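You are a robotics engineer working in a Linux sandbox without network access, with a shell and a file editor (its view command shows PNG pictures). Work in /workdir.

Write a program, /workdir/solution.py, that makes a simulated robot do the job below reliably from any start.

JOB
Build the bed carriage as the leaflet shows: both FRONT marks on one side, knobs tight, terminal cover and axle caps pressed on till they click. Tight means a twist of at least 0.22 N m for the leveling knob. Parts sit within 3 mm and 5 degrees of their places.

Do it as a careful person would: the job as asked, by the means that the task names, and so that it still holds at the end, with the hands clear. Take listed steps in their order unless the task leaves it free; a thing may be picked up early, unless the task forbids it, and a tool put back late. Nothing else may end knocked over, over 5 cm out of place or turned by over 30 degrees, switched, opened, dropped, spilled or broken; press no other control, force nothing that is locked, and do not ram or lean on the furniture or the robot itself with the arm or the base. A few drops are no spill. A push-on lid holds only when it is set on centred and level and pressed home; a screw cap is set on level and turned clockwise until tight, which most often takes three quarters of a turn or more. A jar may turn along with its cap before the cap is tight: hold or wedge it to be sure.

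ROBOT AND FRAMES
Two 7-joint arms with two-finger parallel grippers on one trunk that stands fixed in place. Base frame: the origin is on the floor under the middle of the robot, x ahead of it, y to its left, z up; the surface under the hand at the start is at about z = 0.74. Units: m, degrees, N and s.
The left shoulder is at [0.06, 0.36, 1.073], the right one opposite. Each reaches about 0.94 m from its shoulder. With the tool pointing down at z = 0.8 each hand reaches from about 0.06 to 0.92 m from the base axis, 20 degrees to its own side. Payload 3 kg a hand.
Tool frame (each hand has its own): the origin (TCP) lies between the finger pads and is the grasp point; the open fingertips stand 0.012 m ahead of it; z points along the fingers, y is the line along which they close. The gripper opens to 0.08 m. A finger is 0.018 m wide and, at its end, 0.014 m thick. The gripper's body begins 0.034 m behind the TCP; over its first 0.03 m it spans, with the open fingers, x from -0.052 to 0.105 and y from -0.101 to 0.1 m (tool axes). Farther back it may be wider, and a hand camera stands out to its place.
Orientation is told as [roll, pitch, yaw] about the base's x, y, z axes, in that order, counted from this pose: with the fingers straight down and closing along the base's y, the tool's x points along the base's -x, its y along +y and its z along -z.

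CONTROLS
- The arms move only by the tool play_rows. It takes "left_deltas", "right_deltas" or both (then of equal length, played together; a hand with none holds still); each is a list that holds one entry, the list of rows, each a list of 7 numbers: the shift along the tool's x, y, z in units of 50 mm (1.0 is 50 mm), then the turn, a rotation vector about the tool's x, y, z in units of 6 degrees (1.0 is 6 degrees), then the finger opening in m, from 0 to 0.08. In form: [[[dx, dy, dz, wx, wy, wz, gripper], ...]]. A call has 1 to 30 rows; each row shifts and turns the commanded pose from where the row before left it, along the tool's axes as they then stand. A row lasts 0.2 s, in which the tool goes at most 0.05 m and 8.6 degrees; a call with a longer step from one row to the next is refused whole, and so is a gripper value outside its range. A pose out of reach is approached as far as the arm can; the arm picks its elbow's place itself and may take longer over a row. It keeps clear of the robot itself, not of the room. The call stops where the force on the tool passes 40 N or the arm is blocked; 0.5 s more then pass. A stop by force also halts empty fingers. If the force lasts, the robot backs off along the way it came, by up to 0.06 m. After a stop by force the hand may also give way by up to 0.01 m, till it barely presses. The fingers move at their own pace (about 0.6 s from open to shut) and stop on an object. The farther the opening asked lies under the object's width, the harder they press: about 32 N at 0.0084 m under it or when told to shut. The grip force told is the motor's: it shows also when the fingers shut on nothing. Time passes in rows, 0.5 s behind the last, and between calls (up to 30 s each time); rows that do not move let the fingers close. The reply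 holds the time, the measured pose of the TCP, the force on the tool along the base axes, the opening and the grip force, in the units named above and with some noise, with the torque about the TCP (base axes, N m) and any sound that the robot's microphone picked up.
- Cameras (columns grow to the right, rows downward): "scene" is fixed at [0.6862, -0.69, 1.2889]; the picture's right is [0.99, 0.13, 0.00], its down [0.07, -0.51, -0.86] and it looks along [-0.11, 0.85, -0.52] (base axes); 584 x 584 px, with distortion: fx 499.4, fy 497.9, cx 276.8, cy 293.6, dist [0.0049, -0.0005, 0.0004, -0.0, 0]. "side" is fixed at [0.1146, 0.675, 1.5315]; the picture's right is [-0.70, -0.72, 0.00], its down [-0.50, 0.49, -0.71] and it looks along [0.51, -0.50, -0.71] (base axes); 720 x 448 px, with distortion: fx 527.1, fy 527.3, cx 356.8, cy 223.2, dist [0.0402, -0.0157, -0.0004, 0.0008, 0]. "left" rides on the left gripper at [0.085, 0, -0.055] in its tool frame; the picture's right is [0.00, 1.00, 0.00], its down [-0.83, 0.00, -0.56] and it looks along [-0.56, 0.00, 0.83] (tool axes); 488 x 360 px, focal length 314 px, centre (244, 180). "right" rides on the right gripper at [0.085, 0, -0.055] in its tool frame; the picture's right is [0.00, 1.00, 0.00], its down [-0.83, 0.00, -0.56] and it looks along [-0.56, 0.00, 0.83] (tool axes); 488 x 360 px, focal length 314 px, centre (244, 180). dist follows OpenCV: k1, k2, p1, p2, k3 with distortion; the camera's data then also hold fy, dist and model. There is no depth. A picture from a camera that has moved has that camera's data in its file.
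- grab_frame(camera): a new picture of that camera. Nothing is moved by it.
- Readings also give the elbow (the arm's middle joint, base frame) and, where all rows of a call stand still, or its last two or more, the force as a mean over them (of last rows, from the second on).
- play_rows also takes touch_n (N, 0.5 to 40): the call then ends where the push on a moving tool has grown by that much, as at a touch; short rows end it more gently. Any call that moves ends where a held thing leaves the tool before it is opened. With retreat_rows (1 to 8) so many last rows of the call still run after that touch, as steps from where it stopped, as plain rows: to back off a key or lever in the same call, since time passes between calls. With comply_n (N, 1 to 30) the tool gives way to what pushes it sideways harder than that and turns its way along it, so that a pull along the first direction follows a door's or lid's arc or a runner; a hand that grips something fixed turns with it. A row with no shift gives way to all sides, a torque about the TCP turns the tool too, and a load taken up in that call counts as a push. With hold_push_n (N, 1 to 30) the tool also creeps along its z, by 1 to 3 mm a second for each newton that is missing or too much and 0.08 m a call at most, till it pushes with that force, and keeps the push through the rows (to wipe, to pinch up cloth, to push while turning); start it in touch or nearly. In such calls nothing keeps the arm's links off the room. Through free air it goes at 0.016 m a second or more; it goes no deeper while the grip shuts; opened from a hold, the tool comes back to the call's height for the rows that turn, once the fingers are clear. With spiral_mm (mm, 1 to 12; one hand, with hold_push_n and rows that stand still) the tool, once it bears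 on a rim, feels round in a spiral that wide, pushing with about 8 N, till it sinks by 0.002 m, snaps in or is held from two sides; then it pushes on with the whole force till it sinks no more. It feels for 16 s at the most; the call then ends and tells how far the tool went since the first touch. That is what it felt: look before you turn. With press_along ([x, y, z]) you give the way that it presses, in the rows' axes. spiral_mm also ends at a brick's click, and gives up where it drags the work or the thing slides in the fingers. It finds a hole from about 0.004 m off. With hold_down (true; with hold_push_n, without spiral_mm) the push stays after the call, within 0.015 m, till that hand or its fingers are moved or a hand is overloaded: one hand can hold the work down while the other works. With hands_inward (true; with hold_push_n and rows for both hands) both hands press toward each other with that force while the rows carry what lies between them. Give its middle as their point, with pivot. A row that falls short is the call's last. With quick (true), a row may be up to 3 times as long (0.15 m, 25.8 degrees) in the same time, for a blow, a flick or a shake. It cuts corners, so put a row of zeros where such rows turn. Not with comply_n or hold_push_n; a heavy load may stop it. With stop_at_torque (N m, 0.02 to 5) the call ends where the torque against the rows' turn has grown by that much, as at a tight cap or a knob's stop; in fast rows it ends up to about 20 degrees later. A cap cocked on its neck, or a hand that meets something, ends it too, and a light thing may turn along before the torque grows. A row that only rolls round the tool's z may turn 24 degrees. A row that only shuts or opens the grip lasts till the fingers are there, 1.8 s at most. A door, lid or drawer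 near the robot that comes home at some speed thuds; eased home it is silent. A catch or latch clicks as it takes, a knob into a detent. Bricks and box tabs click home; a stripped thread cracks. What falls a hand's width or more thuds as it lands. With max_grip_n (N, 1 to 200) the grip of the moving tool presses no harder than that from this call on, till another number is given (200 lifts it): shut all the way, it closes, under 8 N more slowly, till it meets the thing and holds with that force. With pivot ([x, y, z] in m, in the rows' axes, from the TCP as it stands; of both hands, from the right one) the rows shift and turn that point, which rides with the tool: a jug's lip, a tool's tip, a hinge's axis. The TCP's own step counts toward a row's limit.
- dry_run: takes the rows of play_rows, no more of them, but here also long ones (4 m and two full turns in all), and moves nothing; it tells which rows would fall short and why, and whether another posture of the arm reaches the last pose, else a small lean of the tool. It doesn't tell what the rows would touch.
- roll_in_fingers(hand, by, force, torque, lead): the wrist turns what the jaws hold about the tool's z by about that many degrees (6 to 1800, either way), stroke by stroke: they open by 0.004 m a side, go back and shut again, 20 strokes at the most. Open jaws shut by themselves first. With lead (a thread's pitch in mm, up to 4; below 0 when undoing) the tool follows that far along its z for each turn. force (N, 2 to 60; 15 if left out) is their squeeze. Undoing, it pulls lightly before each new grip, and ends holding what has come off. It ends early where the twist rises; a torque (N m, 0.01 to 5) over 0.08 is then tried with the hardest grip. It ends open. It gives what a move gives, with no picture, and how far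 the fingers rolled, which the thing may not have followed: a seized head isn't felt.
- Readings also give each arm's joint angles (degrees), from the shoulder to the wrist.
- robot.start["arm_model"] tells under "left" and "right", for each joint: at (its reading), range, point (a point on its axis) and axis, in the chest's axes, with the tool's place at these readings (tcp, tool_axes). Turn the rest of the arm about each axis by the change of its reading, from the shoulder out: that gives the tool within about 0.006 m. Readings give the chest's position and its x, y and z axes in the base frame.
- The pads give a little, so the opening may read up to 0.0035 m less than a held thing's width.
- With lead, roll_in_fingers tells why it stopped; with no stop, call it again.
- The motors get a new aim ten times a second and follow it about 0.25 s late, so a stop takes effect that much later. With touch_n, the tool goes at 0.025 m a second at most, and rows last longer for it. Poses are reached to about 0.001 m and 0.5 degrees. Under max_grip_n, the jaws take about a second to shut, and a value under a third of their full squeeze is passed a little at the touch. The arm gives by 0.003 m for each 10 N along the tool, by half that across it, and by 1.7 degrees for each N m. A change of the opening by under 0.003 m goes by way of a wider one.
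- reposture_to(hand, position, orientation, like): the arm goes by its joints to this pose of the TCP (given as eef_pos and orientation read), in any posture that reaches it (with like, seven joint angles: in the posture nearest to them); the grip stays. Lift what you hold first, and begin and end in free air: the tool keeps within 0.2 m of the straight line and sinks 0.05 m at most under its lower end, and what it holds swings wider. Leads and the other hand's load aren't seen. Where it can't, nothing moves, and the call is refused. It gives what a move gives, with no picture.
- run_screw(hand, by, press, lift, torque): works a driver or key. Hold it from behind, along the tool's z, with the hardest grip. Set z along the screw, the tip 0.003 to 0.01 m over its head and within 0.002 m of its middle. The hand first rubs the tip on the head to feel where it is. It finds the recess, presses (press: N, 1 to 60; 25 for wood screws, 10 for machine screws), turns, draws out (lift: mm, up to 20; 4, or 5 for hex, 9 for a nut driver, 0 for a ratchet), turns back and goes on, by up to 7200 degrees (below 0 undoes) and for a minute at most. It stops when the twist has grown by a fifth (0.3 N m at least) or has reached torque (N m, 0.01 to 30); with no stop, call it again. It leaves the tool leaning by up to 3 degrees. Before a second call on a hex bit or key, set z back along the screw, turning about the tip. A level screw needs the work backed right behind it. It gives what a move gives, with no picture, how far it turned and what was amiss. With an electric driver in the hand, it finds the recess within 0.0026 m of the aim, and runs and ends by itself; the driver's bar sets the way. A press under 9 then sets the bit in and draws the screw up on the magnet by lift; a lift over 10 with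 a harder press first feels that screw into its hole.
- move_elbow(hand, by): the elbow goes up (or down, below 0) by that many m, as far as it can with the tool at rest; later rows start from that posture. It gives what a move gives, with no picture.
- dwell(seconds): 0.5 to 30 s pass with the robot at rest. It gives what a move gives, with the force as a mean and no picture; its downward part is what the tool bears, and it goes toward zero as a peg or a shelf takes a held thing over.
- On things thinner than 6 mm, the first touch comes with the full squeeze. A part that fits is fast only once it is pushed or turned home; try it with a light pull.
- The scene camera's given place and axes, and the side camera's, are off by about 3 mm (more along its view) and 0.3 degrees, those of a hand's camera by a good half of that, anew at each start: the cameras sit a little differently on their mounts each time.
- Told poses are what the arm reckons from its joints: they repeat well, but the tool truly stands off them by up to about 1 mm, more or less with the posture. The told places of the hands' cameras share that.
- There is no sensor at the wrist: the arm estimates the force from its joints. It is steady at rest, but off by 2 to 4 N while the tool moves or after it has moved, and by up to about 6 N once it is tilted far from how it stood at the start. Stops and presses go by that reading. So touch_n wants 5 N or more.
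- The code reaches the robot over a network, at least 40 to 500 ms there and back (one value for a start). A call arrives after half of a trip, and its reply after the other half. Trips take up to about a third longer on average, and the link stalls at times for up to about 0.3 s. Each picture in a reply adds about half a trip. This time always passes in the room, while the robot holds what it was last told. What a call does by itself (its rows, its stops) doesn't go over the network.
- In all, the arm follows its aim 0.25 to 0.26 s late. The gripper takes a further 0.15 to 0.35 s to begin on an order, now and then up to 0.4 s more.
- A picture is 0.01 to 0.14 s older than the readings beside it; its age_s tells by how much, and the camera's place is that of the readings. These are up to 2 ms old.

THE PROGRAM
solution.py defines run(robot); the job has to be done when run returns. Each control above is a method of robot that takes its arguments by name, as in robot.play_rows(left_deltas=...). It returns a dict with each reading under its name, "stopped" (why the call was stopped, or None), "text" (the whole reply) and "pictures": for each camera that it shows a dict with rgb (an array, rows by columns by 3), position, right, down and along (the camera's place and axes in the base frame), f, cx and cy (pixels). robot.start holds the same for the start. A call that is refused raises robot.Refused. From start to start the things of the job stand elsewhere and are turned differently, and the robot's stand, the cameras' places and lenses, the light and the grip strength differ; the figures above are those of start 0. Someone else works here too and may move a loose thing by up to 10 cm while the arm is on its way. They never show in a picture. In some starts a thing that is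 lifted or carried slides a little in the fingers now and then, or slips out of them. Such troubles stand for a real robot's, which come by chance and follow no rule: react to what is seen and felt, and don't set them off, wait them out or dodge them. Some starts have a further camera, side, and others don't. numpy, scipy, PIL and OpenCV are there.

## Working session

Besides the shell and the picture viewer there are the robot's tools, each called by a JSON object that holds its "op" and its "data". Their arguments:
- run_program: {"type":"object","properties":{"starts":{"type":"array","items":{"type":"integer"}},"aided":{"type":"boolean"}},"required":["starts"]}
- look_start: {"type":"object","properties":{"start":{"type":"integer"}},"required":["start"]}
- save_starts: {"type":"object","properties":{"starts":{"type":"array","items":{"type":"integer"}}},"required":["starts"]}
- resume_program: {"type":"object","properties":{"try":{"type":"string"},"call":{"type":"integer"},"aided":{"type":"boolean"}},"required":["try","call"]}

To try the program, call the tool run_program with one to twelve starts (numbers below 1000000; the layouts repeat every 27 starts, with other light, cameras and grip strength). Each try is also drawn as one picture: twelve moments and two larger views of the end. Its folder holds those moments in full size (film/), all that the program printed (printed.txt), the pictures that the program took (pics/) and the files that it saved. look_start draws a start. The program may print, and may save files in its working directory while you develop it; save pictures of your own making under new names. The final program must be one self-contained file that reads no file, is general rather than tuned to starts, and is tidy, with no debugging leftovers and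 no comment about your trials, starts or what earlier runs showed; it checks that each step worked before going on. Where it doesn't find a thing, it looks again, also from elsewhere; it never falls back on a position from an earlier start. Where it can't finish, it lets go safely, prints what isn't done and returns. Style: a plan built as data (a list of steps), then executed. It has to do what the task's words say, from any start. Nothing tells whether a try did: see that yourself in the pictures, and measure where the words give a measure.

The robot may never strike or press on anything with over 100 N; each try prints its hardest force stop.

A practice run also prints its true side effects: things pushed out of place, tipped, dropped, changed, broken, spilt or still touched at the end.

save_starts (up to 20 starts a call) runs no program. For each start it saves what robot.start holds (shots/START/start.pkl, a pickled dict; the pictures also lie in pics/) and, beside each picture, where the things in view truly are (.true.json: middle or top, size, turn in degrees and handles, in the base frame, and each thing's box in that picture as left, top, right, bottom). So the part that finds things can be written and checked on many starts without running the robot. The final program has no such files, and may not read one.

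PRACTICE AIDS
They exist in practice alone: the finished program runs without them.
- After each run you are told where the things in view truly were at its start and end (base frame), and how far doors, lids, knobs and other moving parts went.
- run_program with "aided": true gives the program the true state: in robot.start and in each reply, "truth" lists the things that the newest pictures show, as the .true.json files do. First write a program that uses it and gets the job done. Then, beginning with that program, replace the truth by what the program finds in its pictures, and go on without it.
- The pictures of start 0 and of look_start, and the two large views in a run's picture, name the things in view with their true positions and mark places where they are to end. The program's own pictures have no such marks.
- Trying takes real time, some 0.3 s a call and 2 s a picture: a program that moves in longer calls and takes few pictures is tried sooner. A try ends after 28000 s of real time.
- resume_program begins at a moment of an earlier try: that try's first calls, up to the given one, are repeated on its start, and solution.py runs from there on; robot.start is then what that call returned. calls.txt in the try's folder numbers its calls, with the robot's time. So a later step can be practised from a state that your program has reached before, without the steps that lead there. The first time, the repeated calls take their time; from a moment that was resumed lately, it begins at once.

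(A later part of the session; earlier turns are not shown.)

```bash
cd /workdir; cat src/c_world.py
```

```text
# ---------------------------------------------------------------- what lies where

@dataclass(eq=False)
class Thing:
    kind: Kind
    pose: Pose
    known: bool = True          # how it lies has been made out
    distance: float = np.inf    # from the nearest camera that showed it well
    trusted: bool = False       # it has been seen from several sides, and no hand has gone for it since

    @property
    def middle(self):
        return self.pose(self.kind.middle)

    @property
    def tilt(self):
        return angle(self.pose.axes[:, 2], UP)

    @property
    def upright(self):
        return self.tilt < (40 if self.kind is PLATE else 8)

    def points(self, scale=1.0):
        return self.pose(self.kind.middle + scale * (self.kind.solid - self.kind.middle))


class Bench:
    """What is known of the table: the fixtures, the loose parts and those already mounted."""

    def __init__(self, bed):
        self.bed = bed
        self.stand = None
        self.leaflet = None
        self.grid = level_grid(bed.at, 0.3, 0.66, TABLE, 0.015)
        self.bare = np.zeros(self.grid.shape[:2], np.uint8)     # which of its points have been seen as bare table
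        self.loose = []
        self.mounted = {}           # by their seats

    def seat(self, step):
        return self.bed * Pose(MM * np.array(step.seat))

    def parts(self, kind):
        return [thing for thing in self.loose if thing.kind is kind]

    def wanted(self, kind):
        """How many parts of this kind are still to be mounted."""
        return sum(step.kind is kind and step.seat not in self.mounted for step in MOUNTINGS)

    def finished(self):
        """The bench as it will be once the carriage is built."""
        bench = copy(self)
        bench.loose, bench.mounted = [], {step.seat: Thing(step.kind, self.seat(step)) for step in MOUNTINGS}
        return bench

    def lacks(self, kind):
        return sum(thing.known for thing in self.parts(kind)) < self.wanted(kind)

    def doubtful(self, kind):
        """What may be the parts of a small kind that are missing, the likeliest first."""
        if kind is PLATE or not self.lacks(kind):
            return []
        return sorted((thing for thing in self.parts(kind) if not thing.known),
                      key=lambda thing: (thing.distance, apart(thing.pose.at, self.bed.at)))

    def tall_things(self):
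        return self.leaflet.shifted([-4 * MM, 0, 0])(LEAFLET) if self.leaflet else np.zeros((0, 3))

    def obstacles(self, but=None):
        """Points on and under all that a hand has to keep clear of."""
        things = [thing for thing in self.loose + list(self.mounted.values())
                  if thing is not but and (thing.kind is not WHEEL or thing.distance < np.inf)]
        tops = np.vstack([self.bed(NEST), self.tall_things()] + ([self.stand(STAND)] if self.stand else [])
                         + [thing.points() for thing in things])
        below = np.vstack([tops[::2] - depth * MM * UP for depth in (18, 36, 54)])
        return np.vstack([tops, below[below[:, 2] > BED_TOP + 3 * MM]])

    def is_uncovered(self, thing):
        """Whether a thing can be lifted without taking the plate along."""
        over = [plate.points() - thing.middle for plate in self.parts(PLATE) if plate is not thing]
        return not any(((np.hypot(*points[:, :2].T) < (thing.kind.size[0] / 2 + 2) * MM) & (points[:, 2] > 0)).any()
                       for points in over)

    def way_out(self, thing):
        """The least level shift that brings a small thing out from under what is mounted."""
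        over = np.vstack([np.zeros((0, 3))] + [other.points() for other in self.mounted.values()]) - thing.middle
        over = over[over[:, 2] > thing.kind.middle[2], :2]
        radius = np.hypot(*(thing.points() - thing.middle)[:, :2].T).max()
        shifts = sorted(level_grid((0, 0), 30 * MM, 30 * MM, 0, 3 * MM).reshape(-1, 3), key=np.linalg.norm)
        clear = (shift for shift in shifts if np.hypot(*(over - shift[:2]).T).min(initial=1) > radius + MM)
        return next(clear, shifts[0]).round(4) * (thing.kind is not PLATE)

    def patches(self, view, kind):
        """The middle pixels of what may be loose parts of a small kind."""
        masks = [thing.points(1.3) for thing in self.mounted.values() if thing.kind is kind]
        masks += [self.leaflet(LEAFLET)] if self.leaflet else []
        if kind in (WHEEL, CAP) and not (self.mounted and self.lacks(kind)):
            masks.append(self.bed(1.03 * BED_FACE))
        masks += [self.stand(STAND)] if kind is WHEEL and self.stand else []
        return [pixel for pixel in spot_patches(view, kind, masks)
                if (abs(view.onto(pixel, TABLE) - self.bed.at)[:2] < (0.34, 0.66)).all()]

    def take_stock(self, views):
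        """Brings all loose parts up to date from a sweep, and returns those that it shows well."""
        self.bare |= from_above(views, View.bareness, self.grid) > 0.5
        self.loose = [thing for thing in self.loose if thing.known and thing.kind is not PLATE]
        plate = find_plate(views, self.bed.at) if self.wanted(PLATE) else None
        seen = [Thing(PLATE, plate)] if plate else []
        self.loose += seen
        seen += [thing for view in views for thing in self.notice(view)]
        for thing in self.loose:
            thing.known &= thing in seen
        return seen

    def notice(self, view):
        """Brings the small loose parts up to date from a picture, and returns those that it shows well."""
        seen = []
        for kind in filter(self.wanted, SMALL_KINDS):
            missed = self.parts(kind)
            for pixel in self.patches(view, kind):
                thing = next((thing for thing in missed if view.covers(thing.points(1.2), pixel)), None)
                if thing:
                    missed.remove(thing)
                else:
                    thing = Thing(kind, Pose(view.onto(pixel, TABLE + kind.middle[2]) - kind.middle), known=False)
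                    self.loose.append(thing)
                if self.update(thing, view):
                    seen.append(thing)
            complete = not self.doubtful(kind)
            for thing in self.parts(kind):
                if thing in missed and self.shows(view, thing) or complete and thing.distance == np.inf:
                    self.loose.remove(thing)
        return seen

    @staticmethod
    def update(thing, view):
        """Corrects a thing's place from a picture; returns whether the picture shows it as it is thought to lie."""
        if thing.kind is PLATE:
            thing.pose, share = fit_plate([view], thing.pose, (4, 4, 2, 1, 1, 2))
            return share > 0.55
        yaws = range(0, 1 if thing.known else thing.kind.symmetry or 1, 45)
        pose, quality = max((fit_small([view], thing.kind, thing.pose.turned(yaw), 7) for yaw in yaws), key=itemgetter(1))
        distance = np.linalg.norm(pose.at - view.eye.at)
        if quality > 0.5 and distance < max(thing.distance, 0.23):
            thing.pose, thing.distance = pose, distance
        return quality > (0.5 if thing.upright else 0.35)

    def shows(self, view, thing):
        """Whether this thing would have to be seen in a picture."""
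        blinds = [self.bed(NEST)] + [other.points() for other in self.parts(PLATE) + list(self.mounted.values())]
        return (np.linalg.norm(thing.pose.at - view.eye.at) < 0.2 and view.sees(view.project(thing.points(1.4))).all()
                and not any(view.covers(points, view.project(thing.middle)) for points in blinds))

    def free_places(self, thing, near):
        """Poses at which a part can be set down upright with room round it, the nearest to a point first."""
        obstacles = self.obstacles(but=thing)
        places = []
        if thing.kind is PLATE and self.stand:
            others = np.vstack([self.bed(NEST)] + [other.points() for other in self.loose if other is not thing])
            for y, yaw in product((0, 20, -20, 35), (0, 180)):
                place = (self.stand * Pose([0, y * MM, STAND_RAILS])).turned(yaw)
                if (abs(place.local(others)[:, :2]) > (0.09, 0.095)).any(axis=1).all():
                    places.append(place)
        room, cells = ((0.095, 0.1), 13) if thing.kind is PLATE else ((0.045, 0.045), 7)
        table = cv2.morphologyEx(self.bare, cv2.MORPH_CLOSE, np.ones((5, 5)))
        table = cv2.erode(table, np.ones((cells, cells)), borderType=cv2.BORDER_CONSTANT, borderValue=0)
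        for at in sorted(self.grid[table > 0], key=lambda at: apart(at, near)):
            place = Pose(at, self.bed.axes)
            if (all(apart(at, other.at) > 0.03 for other in places)
                    and (abs(place.local(obstacles)[:, :2]) > room).any(axis=1).all()):
                places.append(place)
                if len(places) >= 16:
                    break
        return places
```

```bash
cd /workdir; cat src/d_hand.py
```

```text
# ---------------------------------------------------------------- the hands

DOWN = np.diag([-1.0, 1.0, -1.0])
CRUISE = TABLE + 0.095      # height of the TCP at which a hand and its load pass over the work
UPPER_ARM, FOREARM = 0.327, 0.393
STRETCH = 0.716             # the farthest that a wrist gets from its shoulder
ROOM = 2.5 * MM             # the least room that a hand needs beside it
PLAY = 9 * MM               # how much wider than a part the fingers open round it


def tool_axes(yaw=0.0, lean=0.0):
    """The tool pointing down; a positive lean lifts its camera's side."""
    return turn('xyz', [0, lean, yaw]) @ DOWN


def gripper_boxes(inner, outer):
    """The half of the gripper at y > 0, as (low, high) corners; its pad sweeps between two openings."""
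    near, far = inner / MM / 2, outer / MM / 2
    return MM * np.array([
        [(-9, near, -4), (9, far + 14, 12)], [(-10, near, -14), (10, far + 21, -4)],    # pad, slanted shank
        [(-11, near, -36), (11, far + 29, -14)], [(-22, -1, -55), (22, 102, -34)],      # finger's root, palm
        [(-33, -1, -110), (33, 105, -55)], [(-55, -1, -280), (55, 95, -107)],           # housing, wrist
        [(-53, -1, -80), (-30, 30, -41)], [(30, -1, -95), (107, 25, -45)]])             # sensor, camera


def room_around(tool, boxes, obstacles):
    """The gap between the gripper at this pose and the nearest obstacle. Less of it is needed below than beside."""
    heights = (boxes * (1, 0, 1) * tool.axes[2]).min(axis=1).sum(axis=1) - boxes[:, 1, 1] * abs(tool.axes[2, 1])
    if tool.at[2] + heights.min() < TABLE:
        return -1.0
    local = tool.local(obstacles - 2 * MM * UP)
    local[:, 1] = abs(local[:, 1])
    local = local[(local < (0.12, 0.12, 0.025)).all(axis=1) & (local[:, 0] > -0.07)][:, None]
    return np.maximum(boxes[:, 0] - local, local - boxes[:, 1]).max(axis=2).min(initial=0.012)


class Hand:
    """One arm with its gripper and camera."""

    def __init__(self, robot, side):
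        self.robot, self.side = robot, side
        self.sign = 1 if side == 'left' else -1
        self.shoulder = np.array([0.06, 0.36 * self.sign, 1.073])
        self.rest = Pose([0.645, 0.5 * self.sign, 1.0], DOWN)
        self.mount, self.gain = calibrate(robot.start['pictures'][side])
        self.read(robot.start)
        self.aim, self.gap = self.pose, 0.08    # the commanded pose and opening
        self.load = None                        # the thing in its fingers, posed in the tool's frame
        self.heard_click = False
        self.mishaps = []                       # poses at which something went wrong

    @property
    def resting(self):
        return np.linalg.norm(self.aim.at - self.rest.at) < 0.01

    @property
    def wound(self):
        """How far the upper arm has rolled from its place with the elbow on top."""
        return abs(self.joints[2])

    def read(self, reply):
        self.pose = Pose(reply[f'{self.side}_eef_pos'], turn('xyz', reply[f'{self.side}_orientation']) @ DOWN)
        self.opening, self.joints = reply[f'{self.side}_opening'], reply[f'{self.side}_joint angles']
        self.text = reply.get('text', '')

    def look(self, bed=None):
        picture = self.robot.grab_frame(camera=self.side)['pictures'][self.side]
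        return View(picture, self.mount, self.gain, self.opening, bed)

    def bearing(self, at):
        return heading(at - self.shoulder)

    def angles(self, pose):
        """Roll, pitch and yaw, with the yaw counted the way that the wrist gets there."""
        x, y, z = (pose.axes @ DOWN).T
        roll, pitch, yaw = np.degrees([np.arctan2(y[2], z[2]), -np.arcsin(x[2]), np.arctan2(x[1], x[0])])
        return np.array([roll, pitch, wrap(yaw, self.bearing(pose.at) - 45 * self.sign)])

    def twist(self, pose):
        return (self.angles(pose)[2] - self.bearing(pose.at)) * self.sign

    def stretch(self, pose):
        wrist = pose.local(self.shoulder) + (0, 0, 0.207)
        return np.hypot(wrist[2], np.hypot(*wrist[:2]) - 0.088)

    def wrist(self, pose):
        """The angles of the last two joints at this pose, with the elbow on top."""
        along = pose.axes[:, 2]
        forearm = flange = pose.at - 0.207 * along - self.shoulder
        for _ in range(3):
            outward = forearm - forearm @ along * along
            outward *= np.sign(outward[:2] @ flange[:2] + 1e-9) / (np.linalg.norm(outward) + 1e-9)
            centre = flange - 0.088 * outward
            span, level = np.linalg.norm(centre), np.hypot(*centre[:2])
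            bent = np.arccos(min((span ** 2 + FOREARM ** 2 - UPPER_ARM ** 2) / (2 * span * FOREARM), 1))
            slope = np.arctan2(centre[2], level) - bent - np.radians(12)
            forearm = np.append(centre[:2] / level * np.cos(slope), np.sin(slope))
        return (heading([forearm @ along, forearm @ outward]),
                wrap(heading(-outward @ pose.axes) * self.sign, self.twist(pose)))

    def reaches(self, pose):
        if self.stretch(pose) > STRETCH or pose.at[1] * self.sign < -0.24 or not -205 <= self.twist(pose) <= 92:
            return False
        bend, roll = self.wrist(pose)
        return bend > -20 and -205 <= roll <= 100

    def effort(self, pose):
        """How awkward a pose is for this arm, how much of a turn it takes to get there, and how it did there."""
        mishaps = sum(apart(pose.at, other.at) < 0.02 and angle_between(pose, other) < 20 for other in self.mishaps)
        return (abs(self.twist(pose)) / 120 + abs(self.angles(pose)[2] - self.angles(self.aim)[2]) / 400
                + max(0, self.stretch(pose) - 0.7) / 0.008 + max(0, 15 - self.wrist(pose)[0]) / 8 + 2 * mishaps)

    def path(self, poses, pace=0.045):
        """The poses, a row apart, from the commanded one through these."""
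        result = []
        for a, b in zip([self.aim] + poses, poses):
            start, change = self.angles(a), self.angles(b) - self.angles(a)
            count = int(np.ceil(max(np.linalg.norm(b.at - a.at) / pace, np.linalg.norm(change) / 7.5) - 1e-6))
            result += [Pose(a.at + (b.at - a.at) * k / count, turn('xyz', start + change * k / count) @ DOWN)
                       for k in range(1, count + 1)]
        return result

    def rows(self, poses, gap=None, pace=0.045):
        """Rows through these poses, which count as commanded from here on."""
        self.gap = self.gap if gap is None else gap
        rows = []
        for pose in self.path(poses, pace):
            step = self.aim.inverse() * pose
            rows.append([*step.at / 0.05, *Rotation.from_matrix(step.axes).as_rotvec(degrees=True) / 6, self.gap])
            self.aim = pose
        return rows

    def play(self, rows, **options):
        """Plays rows and returns why they were stopped, if they were."""
        for first in range(0, len(rows), 30):
            batch = np.array(rows[first:first + 30], float).tolist()
            reply = self.robot.play_rows(**{f'{self.side}_deltas': [batch]}, **options)
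            self.read(reply)
            self.heard_click |= 'snap' in self.text or 'click' in self.text
            if reply['stopped'] or 'hold_push_n' in options:
                self.aim = self.pose
            if self.load and ('left the tool' in self.text or self.opening < 5 * MM):
                kind, self.load, self.aim = self.load.kind, None, self.pose
                raise Setback(f'the {kind.name} left the fingers')
            if reply['stopped']:
                return reply['stopped']
        return None

    def move(self, rows):
        """Plays rows through free air, and makes up for what the tool then stands off its aim."""
        goal = self.aim
        stopped = self.play(rows)
        if not stopped and self.is_off(goal, 1):
            self.aim = self.pose
            stopped = self.play(self.rows([goal], pace=0.025))
        if stopped or self.is_off(goal, 2):
            self.mishaps.append(goal)
            raise Setback(f"the {self.side} hand did not get to its place: {stopped or 'out of reach'}")
        self.aim = goal.shifted(0.3 * (self.pose.at - goal.at))

    def is_off(self, pose, slack):
        return np.linalg.norm(pose.at - self.pose.at) > slack * 2.5 * MM or angle_between(pose, self.pose) > slack * 1.5

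    def unwind(self):
        """At rest, gets the arm back into its plain posture."""
        self.robot.move_elbow(hand=self.side, by=0.3)
        self.read(self.robot.reposture_to(hand=self.side, position=self.rest.at.tolist(), orientation=[0, 0, 0],
                                          like=[-13, 13, 0, 114, 0, 53, -13]))
        self.aim = self.rest

    def feel(self, poses, force, pace):
        """Moves slowly through these poses; returns whether a touch ended it."""
        return bool(self.play(self.rows(poses, pace=pace), touch_n=force))

    def search(self, force, spiral):
        """Presses down and feels round for a pin; returns whether the held part is caught on one."""
        self.play([[0] * 6 + [self.gap]] * 3, hold_push_n=force, spiral_mm=spiral,
                  press_along=(-UP @ self.aim.axes).tolist())
        return 'held from two sides' in self.text

    def shut(self, force):
        self.gap = 0
        self.play([[0] * 7], max_grip_n=force)

    def let_go(self, gap=None):
        self.gap, self.load = gap or min(self.opening + PLAY, 0.08), None
        self.play([[0] * 6 + [self.gap]])


# ---------------------------------------------------------------- choosing grasps

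@dataclass(frozen=True)
class Grip:
    """A way to hold an upright part. The tool leans about the line along which its fingers close."""
    kind: Kind
    yaw: float
    lean: float
    shift: float
    tip: float

    @property
    def width(self):
        return self.kind.size[self.yaw % 180 == 0] * MM

    @property
    def cost(self):
        return (abs(self.lean) / 8 + abs(self.shift) / self.kind.size[0] * 7 + self.kind.tips.index(self.tip) / 2
                + (self.yaw == 90))

    def tools(self, part, yaws):
        """The tool's poses for a part at this pose, turned by each of these yaws."""
        height = self.tip + 12 * np.cos(np.radians(self.lean)) + 9 * abs(np.sin(np.radians(self.lean)))
        hold = Pose([self.shift * MM, 0, height * MM], tool_axes(0, self.lean))
        return [part.turned(self.yaw + yaw) * hold for yaw in yaws]


def grips_for(kind):
    yaws = {0: (0,), 180: (0, 90), 360: (0, 180)}[kind.symmetry]
    shifts = [0] + [sign * shift for shift in kind.shifts for sign in (1, -1)]
    leans = (0, -10, 10, -15, 15, -20, 20, 25, 30, 35, 40, 45)
    return sorted((Grip(kind, *choice) for choice in product(yaws, leans, shifts, kind.tips)),
                  key=lambda grip: grip.cost)


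@dataclass
class Transfer:
    """How one hand takes a thing elsewhere: the width that it grips, and the tool's poses at both ends."""
    hand: Hand
    thing: Thing
    width: float
    start: Pose
    end: Pose
    cost: float
    tidy: bool = True       # the thing is upright in the fingers, and so it is known how it comes to stand


def nearby(obstacles, at):
    return obstacles[np.hypot(*(obstacles - at)[:, :2].T) < 0.25]


def best_stance(hand, tools, width, obstacles):
    """The easiest of these poses that is in reach and has room, with its cost; or (None, infinity)."""
    boxes = gripper_boxes(width, width + PLAY)
    best, least = None, np.inf
    for cost, tool in sorted(((hand.effort(tool), tool) for tool in tools if hand.reaches(tool)), key=itemgetter(0)):
        if cost >= least:
            break
        room = room_around(tool, boxes, obstacles)
        cost += max(0, 7 * MM - room) / (2 * MM)
        if room >= ROOM and cost < least:
            best, least = tool, cost
    return best, least


def plan_transfer(bench, hands, things, place):
    """The easiest way to take one of these upright things to a place, or None."""
    best = None
    for thing in filter(bench.is_uncovered, things):
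        obstacles, yaws = bench.obstacles(but=thing), range(0, 360, thing.kind.symmetry or 15)
        at_start, at_end = nearby(obstacles, thing.pose.at), nearby(obstacles, place.at)
        able = [hand for hand in hands if max(apart(hand.shoulder, pose.at) for pose in (thing.pose, place)) < 0.92]
        for grip, hand in product(grips_for(thing.kind), able):
            cost = grip.cost + apart(thing.pose.at, place.at) + 0.5 * hand.resting
            if best and cost >= best.cost:
                continue
            start, start_cost = best_stance(hand, grip.tools(thing.pose, yaws), grip.width, at_start)
            end, end_cost = best_stance(hand, grip.tools(place, yaws) if start else [], grip.width, at_end)
            if end and (best is None or cost + start_cost + end_cost < best.cost):
                best = Transfer(hand, thing, grip.width, start, end, cost + start_cost + end_cost)
    return best


def plan_relay(bench, hands, thing, seat=None):
    """A way to move an upright thing to a free place, from which it can be taken to a seat if one is given."""
    near = thing.pose.at if seat is None else (thing.pose.at + seat.at) / 2 - (0.15, 0, 0)
    places = [place for place in bench.free_places(thing, near) if apart(place.at, thing.pose.at) > 0.04]
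    for place in places:
        if seat is None or plan_transfer(bench, hands, [Thing(thing.kind, place)], seat):
            transfer = plan_transfer(bench, hands, [thing], place)
            if transfer:
                return transfer
    return None


def level_grasps(thing):
    """Frames at a thing's middle, z up and y the line that fingers close on; with its width there, and if aslant."""
    kind, axes = thing.kind, thing.pose.axes
    if kind.symmetry:
        lines = [(axes[:, 0], kind.size[0]), (axes[:, 1], kind.size[1])]
    elif abs(axes[2, 2]) > 0.99:
        lines = [(turn('z', yaw)[:, 1], kind.size[0]) for yaw in range(0, 180, 15)]
    else:
        lines = [(np.cross(axes[:, 2], UP), kind.size[0])]
    lines.append((axes[:, 2], kind.solid[:, 2].max() / MM))
    square = [(Pose(thing.middle, turn('z', heading(line) + side)), width * MM, False)
              for line, width in lines if abs(line[2]) < 0.45 for side in (90, -90)]
    frames = [Pose(thing.middle, turn('z', yaw)) for yaw in range(0, 360, 15) if len(square) < 24]
    return square + [(frame, round(2 * abs(frame.local(thing.points())[:, 1]).max(), 3), True) for frame in frames]


def plan_tipping(bench, hands, thing):
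    """A way to take a thing that lies anyhow to a free place, if it can be so that it is nearer to upright; or None.

    The tool takes it leaning one way and lets go leaning the other, which turns it by up to a right angle.
    Where it is hemmed in, the fingers may close on it aslant and it is only carried.
    """
    kind, obstacles, margin = thing.kind, bench.obstacles(but=thing), 1.5 * MM * UP
    places = bench.free_places(thing, bench.bed.at + (-0.08, np.copysign(0.2, thing.pose.at[1] - bench.bed.at[1]), 0))
    at_start = nearby(obstacles, thing.pose.at)

    def hold(lean, offset):
        return Pose(-margin, tool_axes(0, lean)) * Pose([-offset[0] * MM, 0, -offset[1] * MM])

    @cache
    def start_for(hand, frame, width, lean, offset):
        return best_stance(hand, [frame * hold(lean, offset)], width, at_start)

    @cache
    def end_for(hand, height, width, lean, offset):
        for place, lift in product(places[:8], (0, 2, 4)):
            tools = [place.shifted((height + lift) * MM * UP).turned(yaw) * hold(lean, offset) for yaw in range(0, 360, 30)]
            end, cost = best_stance(hand, tools, width, nearby(obstacles, place.at))
            if end:
                return end, cost + lift / 3
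        return None, np.inf

    choices, leans = [], (-35, -30, -25, -20, -10, 0, 15, 30, 40, 45, 50, 55)
    for (frame, width, aslant), first, last in product(level_grasps(thing), leans, leans):
        if aslant and first != last:
            continue
        axes = turn('y', last - first) @ frame.axes.T @ thing.pose.axes
        tilt = angle(axes[:, 2], UP)
        tilt = min(tilt, 180 - tilt) if kind.mark is None else tilt
        rest = 90 * round(tilt / 90)
        if abs(tilt - rest) <= (13 if rest else 30) or first == last:
            height = -round(min((kind.hull - kind.middle) @ axes[2]) / MM)
            cost = (rest / 9 + abs(tilt - rest) / 5 + (abs(first) + abs(last)) / 60
                    + (26 if aslant else 20 * (rest > thing.tilt - 20 > 0)))
            choices += [(cost + abs(x) / 4 + z / 2, frame, width, first, last, (x, z), height)
                        for x, z in product((0, 3, -3, 6, -6, 7.5, -7.5), (4, 7, 9.5, 11.5))]
    best = None
    for (cost, frame, width, first, last, offset, height), hand in product(sorted(choices, key=itemgetter(0)), hands):
        if best and cost >= best.cost - 1:
            break
        start, start_cost = start_for(hand, frame, width, first, offset)
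        end, end_cost = end_for(hand, height, width, last, offset) if start else (None, np.inf)
        if end and (best is None or cost + start_cost + end_cost < best.cost):
            best = Transfer(hand, thing, width, start.shifted(margin), end.shifted(margin),
                            cost + start_cost + end_cost, tidy=False)
    return best


def plan_move(bench, hands, thing, seat=None):
    """A way to take any thing to a free place, or None."""
    if thing.upright and plan_transfer(bench, hands, [thing], thing.pose):
        return plan_relay(bench, hands, thing, seat)
    return plan_tipping(bench, hands, thing) if thing.kind is not PLATE and bench.is_uncovered(thing) else None


def plan_looks(bench, hands, thing):
    """Up to three (hand, pose) from which a thing is seen close by, from directions as unlike as can be."""
    obstacles = nearby(bench.obstacles(but=thing), thing.pose.at)
    around, boxes, options = obstacles - thing.middle, gripper_boxes(0, 0.08), []
    for hand, yaw, lean, distance in product(hands, range(0, 360, 20), (-10, 5, 25), (0.14, 0.2)):
        axes = tool_axes(yaw, lean)
        tool = Pose(thing.middle - axes @ CAMERA([0, -0.01, distance]), axes)
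        if hand.reaches(tool) and room_around(tool, boxes, obstacles) > 10 * MM:
            way = (tool(CAMERA.at) - thing.middle) / distance
            hidden = ((around @ way > 8 * MM) & (np.linalg.norm(np.cross(around, way), axis=1) < 7 * MM)).any()
            options.append((hand, tool, way, 4 * hand.effort(tool) + 200 * distance + 40 * hidden))
    chosen = []
    for _ in range(3 if options else 0):
        chosen.append(min(options, key=lambda option: option[3] + 12 * sum(option[0] is not other[0] for other in chosen)
                          - min([60] + [angle(option[2], other[2]) for other in chosen])))
    return sorted((option[:2] for option in chosen), key=lambda look: (look[0].resting, look[0].twist(look[1])))


def plan_strokes(hand, knob, obstacles):
    """The tool's pose at the start of a clockwise stroke on a knob, and that stroke's sweep; or (None, 0)."""
    best, sweep = None, 0
    for lean in (0, 10, -10, 15, 20, 25, 30, 35):
        grip, first, run = Grip(KNOB, 0, lean, 0, KNOB.tips[0]), None, 0
        boxes = gripper_boxes(grip.width, grip.width + PLAY)
        top = hand.bearing(knob) + (90 if hand.sign > 0 else 200)
        for tool in grip.tools(Pose(knob), top - np.arange(0, 291, 5)):
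            if hand.reaches(tool) and room_around(tool, boxes, obstacles) >= ROOM:
                first, run = (first, run + 5) if first else (tool, 0)
                if sweep < run <= 285:
                    best, sweep = first, run
            else:
                first = None
        if sweep >= 100:
            break
    return best, sweep
```

```bash
cd /workdir; cat src/e_job.py
```

```text
# ---------------------------------------------------------------- the job

class Builder:
    def __init__(self, robot):
        self.robot = robot
        self.hands = [Hand(robot, 'left'), Hand(robot, 'right')]
        self.hand = self.hands[0]
        self.bench = None

    # ---- getting about

    def park(self, hand):
        self.travel(hand, hand.rest, 0.08)
        if hand.wound > 15:
            hand.unwind()

    def use(self, hand):
        """Makes this the working hand, in a posture that it can work from; the other goes to its rest."""
        for other in self.hands:
            if other is not hand and not other.resting:
                self.park(other)
        if hand.wound > 50:
            self.park(hand)
        self.hand = hand
        return hand

    def travel(self, hand, goal, gap=None):
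        """Goes up, across and down to a pose; where the straight way is not free, by a point nearer the robot."""
        height, boxes = CRUISE, gripper_boxes(0, 0.08)
        if hand.load and hand.load.kind is PLATE:
            height, boxes = CRUISE + 0.02, np.vstack([boxes, [[(-0.095, -0.001, -0.03), (0.095, 0.08, 0.03)]]])
        start, end = (pose.at_height(max(pose.at[2], height)) for pose in (hand.aim, goal))
        obstacles = self.bench.tall_things() if self.bench else np.zeros((0, 3))
        routes = [[start, end]]
        for back in (0.05, 0.1, 0.16, 0.22):
            via = (start.at + end.at) / 2 - (back, 0, 0)
            routes.append([start, Pose(via, start.axes), Pose(via, end.axes), end])
        route = next((route for route in routes if all(
            hand.stretch(pose) < STRETCH + MM and room_around(pose, boxes, obstacles) > 5 * MM
            for pose in hand.path(route)[len(hand.path(route[:1])):])), routes[-1])
        pace = 0.03 if hand.load else 0.045
        hand.move(hand.rows(route[:1]) + hand.rows(route[1:], gap, pace) + hand.rows([goal], pace=0.025))

    def rise(self):
        self.travel(self.hand, self.hand.aim.at_height(max(self.hand.aim.at[2], CRUISE + 0.02)))

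    def look(self):
        return self.hand.look(self.bench and self.bench.bed)

    def look_from(self, hand, eye, lean=10):
        """A picture with the hand's camera at this point, or as near to it as the arm gets."""
        axes = tool_axes(0, lean)
        pose = Pose(eye - axes @ CAMERA.at, axes)
        while hand.stretch(pose) > STRETCH - 0.014:
            pose = pose.shifted((hand.shoulder - pose.at) * (0.01, 0.01, 0))
        self.travel(self.use(hand), pose, 0.08)
        return self.look()

    # ---- finding things

    def sweep(self, back=0.17, lean=10):
        """Pictures of the whole work area, in their order from left to right."""
        views = []
        for hand in sorted(self.hands, key=lambda hand: hand is not self.hand):
            views += [self.look_from(hand, self.bench.bed.at + (-back, y, 0.36), lean)
                      for y in ((0.12, 0.27, 0.42) if hand.sign > 0 else (-0.03, -0.18, -0.33))]
        return sorted(views, key=lambda view: -view.eye.at[1])

    def survey(self, _):
        """Finds the fixtures and the loose parts."""
        bed = spot_bed([View(picture, opening=0.08 if name in ('left', 'right') else None)
                        for name, picture in self.robot.start['pictures'].items()])
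        for hand, x in product(self.hands, (0.4, 0.55)):
            bed = bed or spot_bed([self.look_from(hand, [x, 0.12 * hand.sign, TABLE + 0.42])])
        if bed is None:
            raise Setback('the bed was not found')
        self.bench = bench = Bench(bed)
        for outlook in OUTLOOKS:
            views = self.sweep(*outlook)
            bed, share = fit_bed(views[1:-1], bench.bed, (8, 8, 0, 0, 0, 4))
            bench.leaflet = bench.leaflet or find_leaflet(views, bed.at)
            if share > 0.5 and bench.leaflet:
                break
        if share <= 0.5:
            raise Setback('the edges of the bed were not made out')
        bench.bed = lettered_side(views, bed, (0, 90, 180, 270),
                                  np.vstack([patch(-63, -57, y, y + 18, 0, 1) for y in (22, -40)]))
        bench.stand = find_stand(views, bench.bed.at)
        for thing in bench.take_stock(views):
            thing.known = True

    def inspect(self, thing):
        """Makes out how a small thing lies from close pictures; it is forgotten if they show no such part."""
        bench = self.bench
        bench.loose.remove(thing)
        views = []
        for hand, pose in plan_looks(bench, self.hands, thing):
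            self.travel(self.use(hand), pose, 0.08)
            views.append(self.look())
        others = [other for other in bench.parts(thing.kind) if other.known]
        patches = [[pixel for pixel in bench.patches(view, thing.kind)
                    if not any(view.covers(other.points(), pixel) for other in others)] for view in views]
        pose = make_out(views, patches, thing.kind, thing.middle)
        if pose:
            bench.loose.append(Thing(thing.kind, pose, distance=0.2, trusted=True))

    def known_parts(self, kind):
        """The loose parts of a kind, after a close look at all that may be a missing one."""
        while self.bench.doubtful(kind):
            self.inspect(self.bench.doubtful(kind)[0])
        return [thing for thing in self.bench.parts(kind) if thing.known]

    def locate_bed(self, view):
        """Corrects the bed's pose from close by, which also takes out the small errors of this arm."""
        pose, share = fit_bed([view], self.bench.bed, (2, 2, 0, 0, 0, 0.1), (9, 4, 2))
        if share > 0.4 and apart(pose.at, self.bench.bed.at) < 4 * MM:
            self.bench.bed = pose

    def is_seated(self, step, view):
        seat = self.bench.seat(step)
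        if step.kind is PLATE:
            pose, share = fit_plate([view], seat, (3, 3, 2, 1, 1, 1), (9, 4, 2))
            return share > 0.45 and np.linalg.norm(pose.at - seat.at) < 4.5 * MM
        return view.filling(step.kind, seat)[0] > 0.5

    # ---- handling

    def pick(self, transfer):
        """Looks at the thing from just above and takes it; returns False if it does not lie as was thought."""
        bench, hand, thing, kind = self.bench, self.use(transfer.hand), transfer.thing, transfer.thing.kind
        hold, extra = thing.pose.inverse() * transfer.start, 0.03 if kind is PLATE else 0
        self.travel(hand, transfer.start.at_height(max(CRUISE + extra, transfer.start.at[2] + 0.06)),
                    transfer.width + PLAY + extra / 10)
        view = self.look()
        hand.mishaps.append(transfer.start)
        if kind is PLATE or thing.trusted:
            thing.known, thing.trusted = bench.update(thing, view) or thing.trusted, False
        else:
            thing.known = thing in bench.notice(view)
        start, boxes = thing.pose * hold, gripper_boxes(transfer.width, transfer.width + PLAY)
        if not thing.known or room_around(start, boxes, bench.obstacles(but=thing)) < ROOM - MM:
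            return False
        thing.known = False
        self.travel(hand, start.shifted((0.04 + extra / 3) * UP))
        if hand.feel([start], 8, 5 * MM) and hand.pose.at[2] > start.at[2] + 1.5 * MM:
            raise Setback(f'the hand met something on its way to the {kind.name}')
        hand.shut(kind.squeeze if kind is PLATE else GENTLE)
        if not (transfer.width if transfer.tidy else kind.thickness) - 4 * MM < hand.opening < transfer.width + 1.5 * MM:
            raise Setback(f'the fingers did not shut on the {kind.name}')
        hand.mishaps.pop()
        bench.loose.remove(thing)
        held = hand.pose.inverse() * thing.pose
        hand.load = Thing(kind, held.shifted([0, -held(kind.middle)[1], 0]))
        hand.feel([hand.aim.shifted(bench.way_out(thing))], 8, 3 * MM)
        return True

    def set_down(self, end, known):
        """Lowers the held part until it stands, at about this pose of the tool, and lets go."""
        hand = self.hand
        self.travel(hand, end.shifted(0.04 * UP))
        hand.feel([end.shifted(-MM * UP)], 6, 2.5 * MM)
        self.bench.loose.append(Thing(hand.load.kind, hand.pose * hand.load.pose, known, distance=0.5))
        hand.let_go()
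        self.rise()

    def rearrangement(self, step, moved):
        """A transfer that brings a part for this step nearer to being mounted, or None."""
        bench, hands = self.bench, self.hands
        parts = self.known_parts(step.kind)
        transfer = next(filter(None, (plan_move(bench, hands, thing, bench.seat(step)) for thing in parts)), None)
        if transfer or moved is None:
            return transfer
        spots = [thing.middle for thing in parts] + [bench.seat(step).at]
        for thing in sorted(bench.loose, key=lambda thing: thing.kind is not PLATE):
            in_the_way = thing not in parts and any(apart(thing.middle, spot) < 0.07 for spot in spots)
            if thing.known and thing.kind not in moved and (in_the_way or thing.kind is PLATE is not step.kind):
                transfer = plan_move(bench, hands, thing)
                if transfer:
                    moved += [PLATE] if thing.kind is PLATE else []
                    return transfer
        return None

    def fetch(self, step):
        """Takes a part for this step. Where none can go straight to its seat, it looks about and rearranges things."""
        bench, outlooks, moved = self.bench, list(OUTLOOKS), None
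        for _ in range(20):
            ready = [thing for thing in self.known_parts(step.kind) if thing.upright]
            direct = plan_transfer(bench, self.hands, ready, bench.seat(step))
            transfer = direct or self.rearrangement(step, moved)
            if transfer is None:
                if not outlooks:
                    break
                bench.take_stock(self.sweep(*outlooks.pop(0)))
                moved = moved or []
            elif self.pick(transfer):
                if direct:
                    return transfer
                self.set_down(transfer.end, transfer.tidy)
        raise Setback(f'no {step.kind.name} was found that can be taken')

    def put_on(self, step, end):
        """Takes the held part over its seat, lines the two up, and feels it home."""
        hand, kind = self.hand, step.kind
        over = (kind.entry + 12) * MM * UP
        self.travel(hand, end.shifted(over))
        hand.shut(kind.squeeze)
        for spiral in (4, 7):
            view = self.look()
            self.locate_bed(view)
            if kind is PLATE:
                measure_slide(hand, view)
            seat = self.bench.seat(step)
            goal = Pose(seat.at, seat.axes if kind is PLATE else end.axes @ hand.load.pose.axes) * hand.load.pose.inverse()
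            hand.heard_click = False
            hand.feel([goal.shifted(over - 3 * MM * UP), goal.shifted(-MM * UP)], 5, 2.5 * MM)
            caught, height = False, np.inf
            while not hand.heard_click and hand.pose.at[2] < height - 4 * MM:
                height = hand.pose.at[2]
                if not kind.clicks and height < goal.at[2] + 2 * MM:
                    return
                caught = hand.search(10, spiral)
            if hand.heard_click or caught and not kind.clicks and hand.pose.at[2] < goal.at[2] + 8 * MM:
                return
            if hand.feel([hand.aim.shifted(6 * MM * UP)], 8, 1.5 * MM) and kind.clicks:
                return
            hand.move(hand.rows([goal.shifted(over)], pace=0.01))
        raise Setback(f'the {kind.name} did not go on')

    # ---- the steps

    def bring_in(self, step):
        """Moves to a free place each part of a kind that the carriage, once built, would leave no room to take."""
        bench, seat = self.bench, self.bench.seat(next(later for later in MOUNTINGS if later.kind is step.kind))
        for _ in range(8):
            plans = (plan_move(bench, self.hands, thing, seat) for thing in self.known_parts(step.kind)
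                     if not (thing.upright and plan_transfer(bench.finished(), self.hands, [thing], thing.pose)))
            transfer = next(filter(None, plans), None)
            if transfer is None:
                return
            if self.pick(transfer):
                self.set_down(transfer.end, transfer.tidy)

    def mount(self, step):
        self.put_on(step, self.fetch(step).end)
        self.hand.let_go()
        self.rise()
        view = self.look()
        self.locate_bed(view)
        if not self.is_seated(step, view):
            raise Setback(f'the {step.kind.name} is not seen in its place')
        self.bench.mounted[step.seat] = Thing(step.kind, self.bench.seat(step))

    def tighten(self, step):
        """Runs a knob down its stud stroke by stroke, until it is so tight that the pads slip on it."""
        knob = self.bench.mounted[step.seat]
        home, obstacles = self.bench.seat(step).shifted(-THREAD * UP), self.bench.obstacles(but=knob)
        hand, start, sweep = max(((hand, *plan_strokes(hand, home.at, obstacles)) for hand in self.hands),
                                 key=lambda plan: min(plan[2], 60) + (plan[0] is self.hand))
        if sweep < 30:
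            raise Setback('no hand has room to turn the knob')
        wide = KNOB.size[0] * MM + PLAY
        axis, rate = (UP, 24) if start.axes[2, 2] < -0.999 else (-UP @ start.axes, 8.5)

        def rolls(degrees, gap):
            count = int(np.ceil(abs(degrees) / rate))
            return [[0, 0, 0, *axis * degrees / count / 6, gap]] * count

        def grip():
            hand.move(hand.rows([start], wide))
            hand.shut(KNOB.squeeze)
            if abs(hand.opening - KNOB.size[0] * MM) > 4 * MM:
                raise Setback('the fingers did not shut on the knob')

        def stroke():
            """Grips, turns, opens and turns back; returns whether the turn met a torque."""
            grip()
            stopped = hand.play(rolls(sweep, 0) + [[0] * 6 + [wide]] + rolls(-sweep, wide), stop_at_torque=0.3)
            if stopped:
                hand.let_go(wide)
            return stopped

        def holds_fast():
            """Whether the knob is seen to stand still while the fingers turn by one and a half flutes."""
            grip()
            before = flutes(self.look(), home)
            hand.play(hand.rows([Pose(start.at, turn('z', -27) @ start.axes)]))
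            change = flutes(self.look(), home) * np.conj(before)
            hand.let_go(wide)
            return change.real > max(0.5 * abs(change), 3e-5)

        self.travel(self.use(hand), start, wide)
        for turned in range(sweep, 2 * RUN_DOWN, sweep):
            if (stroke() or turned > RUN_DOWN) and any(holds_fast() for _ in range(2)):
                knob.pose = home
                self.rise()
                return
        raise Setback('the knob did not get tight')

    def recover(self):
        """Gets the working hand empty and clear."""
        hand, bench = self.hand, self.bench
        hand.aim = hand.pose
        try:
            if hand.load:
                self.rise()
                thing = Thing(hand.load.kind, hand.pose * hand.load.pose)
                ends = [place.turned(yaw) * Pose(axes=thing.pose.axes) * hand.load.pose.inverse()
                        for place in bench.free_places(thing, bench.bed.at - (0.15, 0, 0)) for yaw in (0, 180)]
                end, _ = best_stance(hand, ends, hand.opening, bench.obstacles())
                self.set_down(end or hand.aim.at_height(TABLE + 0.02), known=False)
        finally:
            hand.let_go()
        self.rise()

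    def carry_out(self, step):
        for attempt in range(6):
            try:
                if attempt:
                    self.recover()
                if attempt and step.kind:
                    self.bench.take_stock(self.sweep())
                return getattr(self, step.action)(step)
            except (Setback, self.robot.Refused) as setback:
                print(f'{step}: {setback}')
        raise Setback(f'it could not {step}')

    def withdraw(self):
        """Lets go of what is still held and takes both hands clear."""
        for hand in sorted(self.hands, key=lambda hand: hand is not self.hand):
            try:
                if hand.gap == 0:
                    self.recover()
                self.travel(hand, hand.rest, 0.08)
            except (Setback, self.robot.Refused) as setback:
                print(f'the {hand.side} hand did not get back to its rest: {setback}')


def measure_slide(hand, view):
    """Notes where the held plate has got to, if it has slid in the fingers."""
    expected = hand.pose * hand.load.pose
    pose, share = fit_plate([view], expected, (5, 0.3, 2, 0.3, 0.7, 0.3), (14, 8, 4, 2))
    if share > 0.4 and apart(pose.at, expected.at) > 2 * MM:
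        hand.load.pose = hand.pose.inverse() * expected.shifted((pose.at - expected.at) * (1, 1, 0))


def run(robot):
    builder, todo = Builder(robot), list(PLAN)
    try:
        while todo:
            builder.carry_out(todo[0])
            print(f'done: {todo.pop(0)}')
    except (Setback, robot.Refused) as setback:
        print(f'stopped, because {setback}; not done: ' + '; '.join(map(str, todo)))
    builder.withdraw()
```

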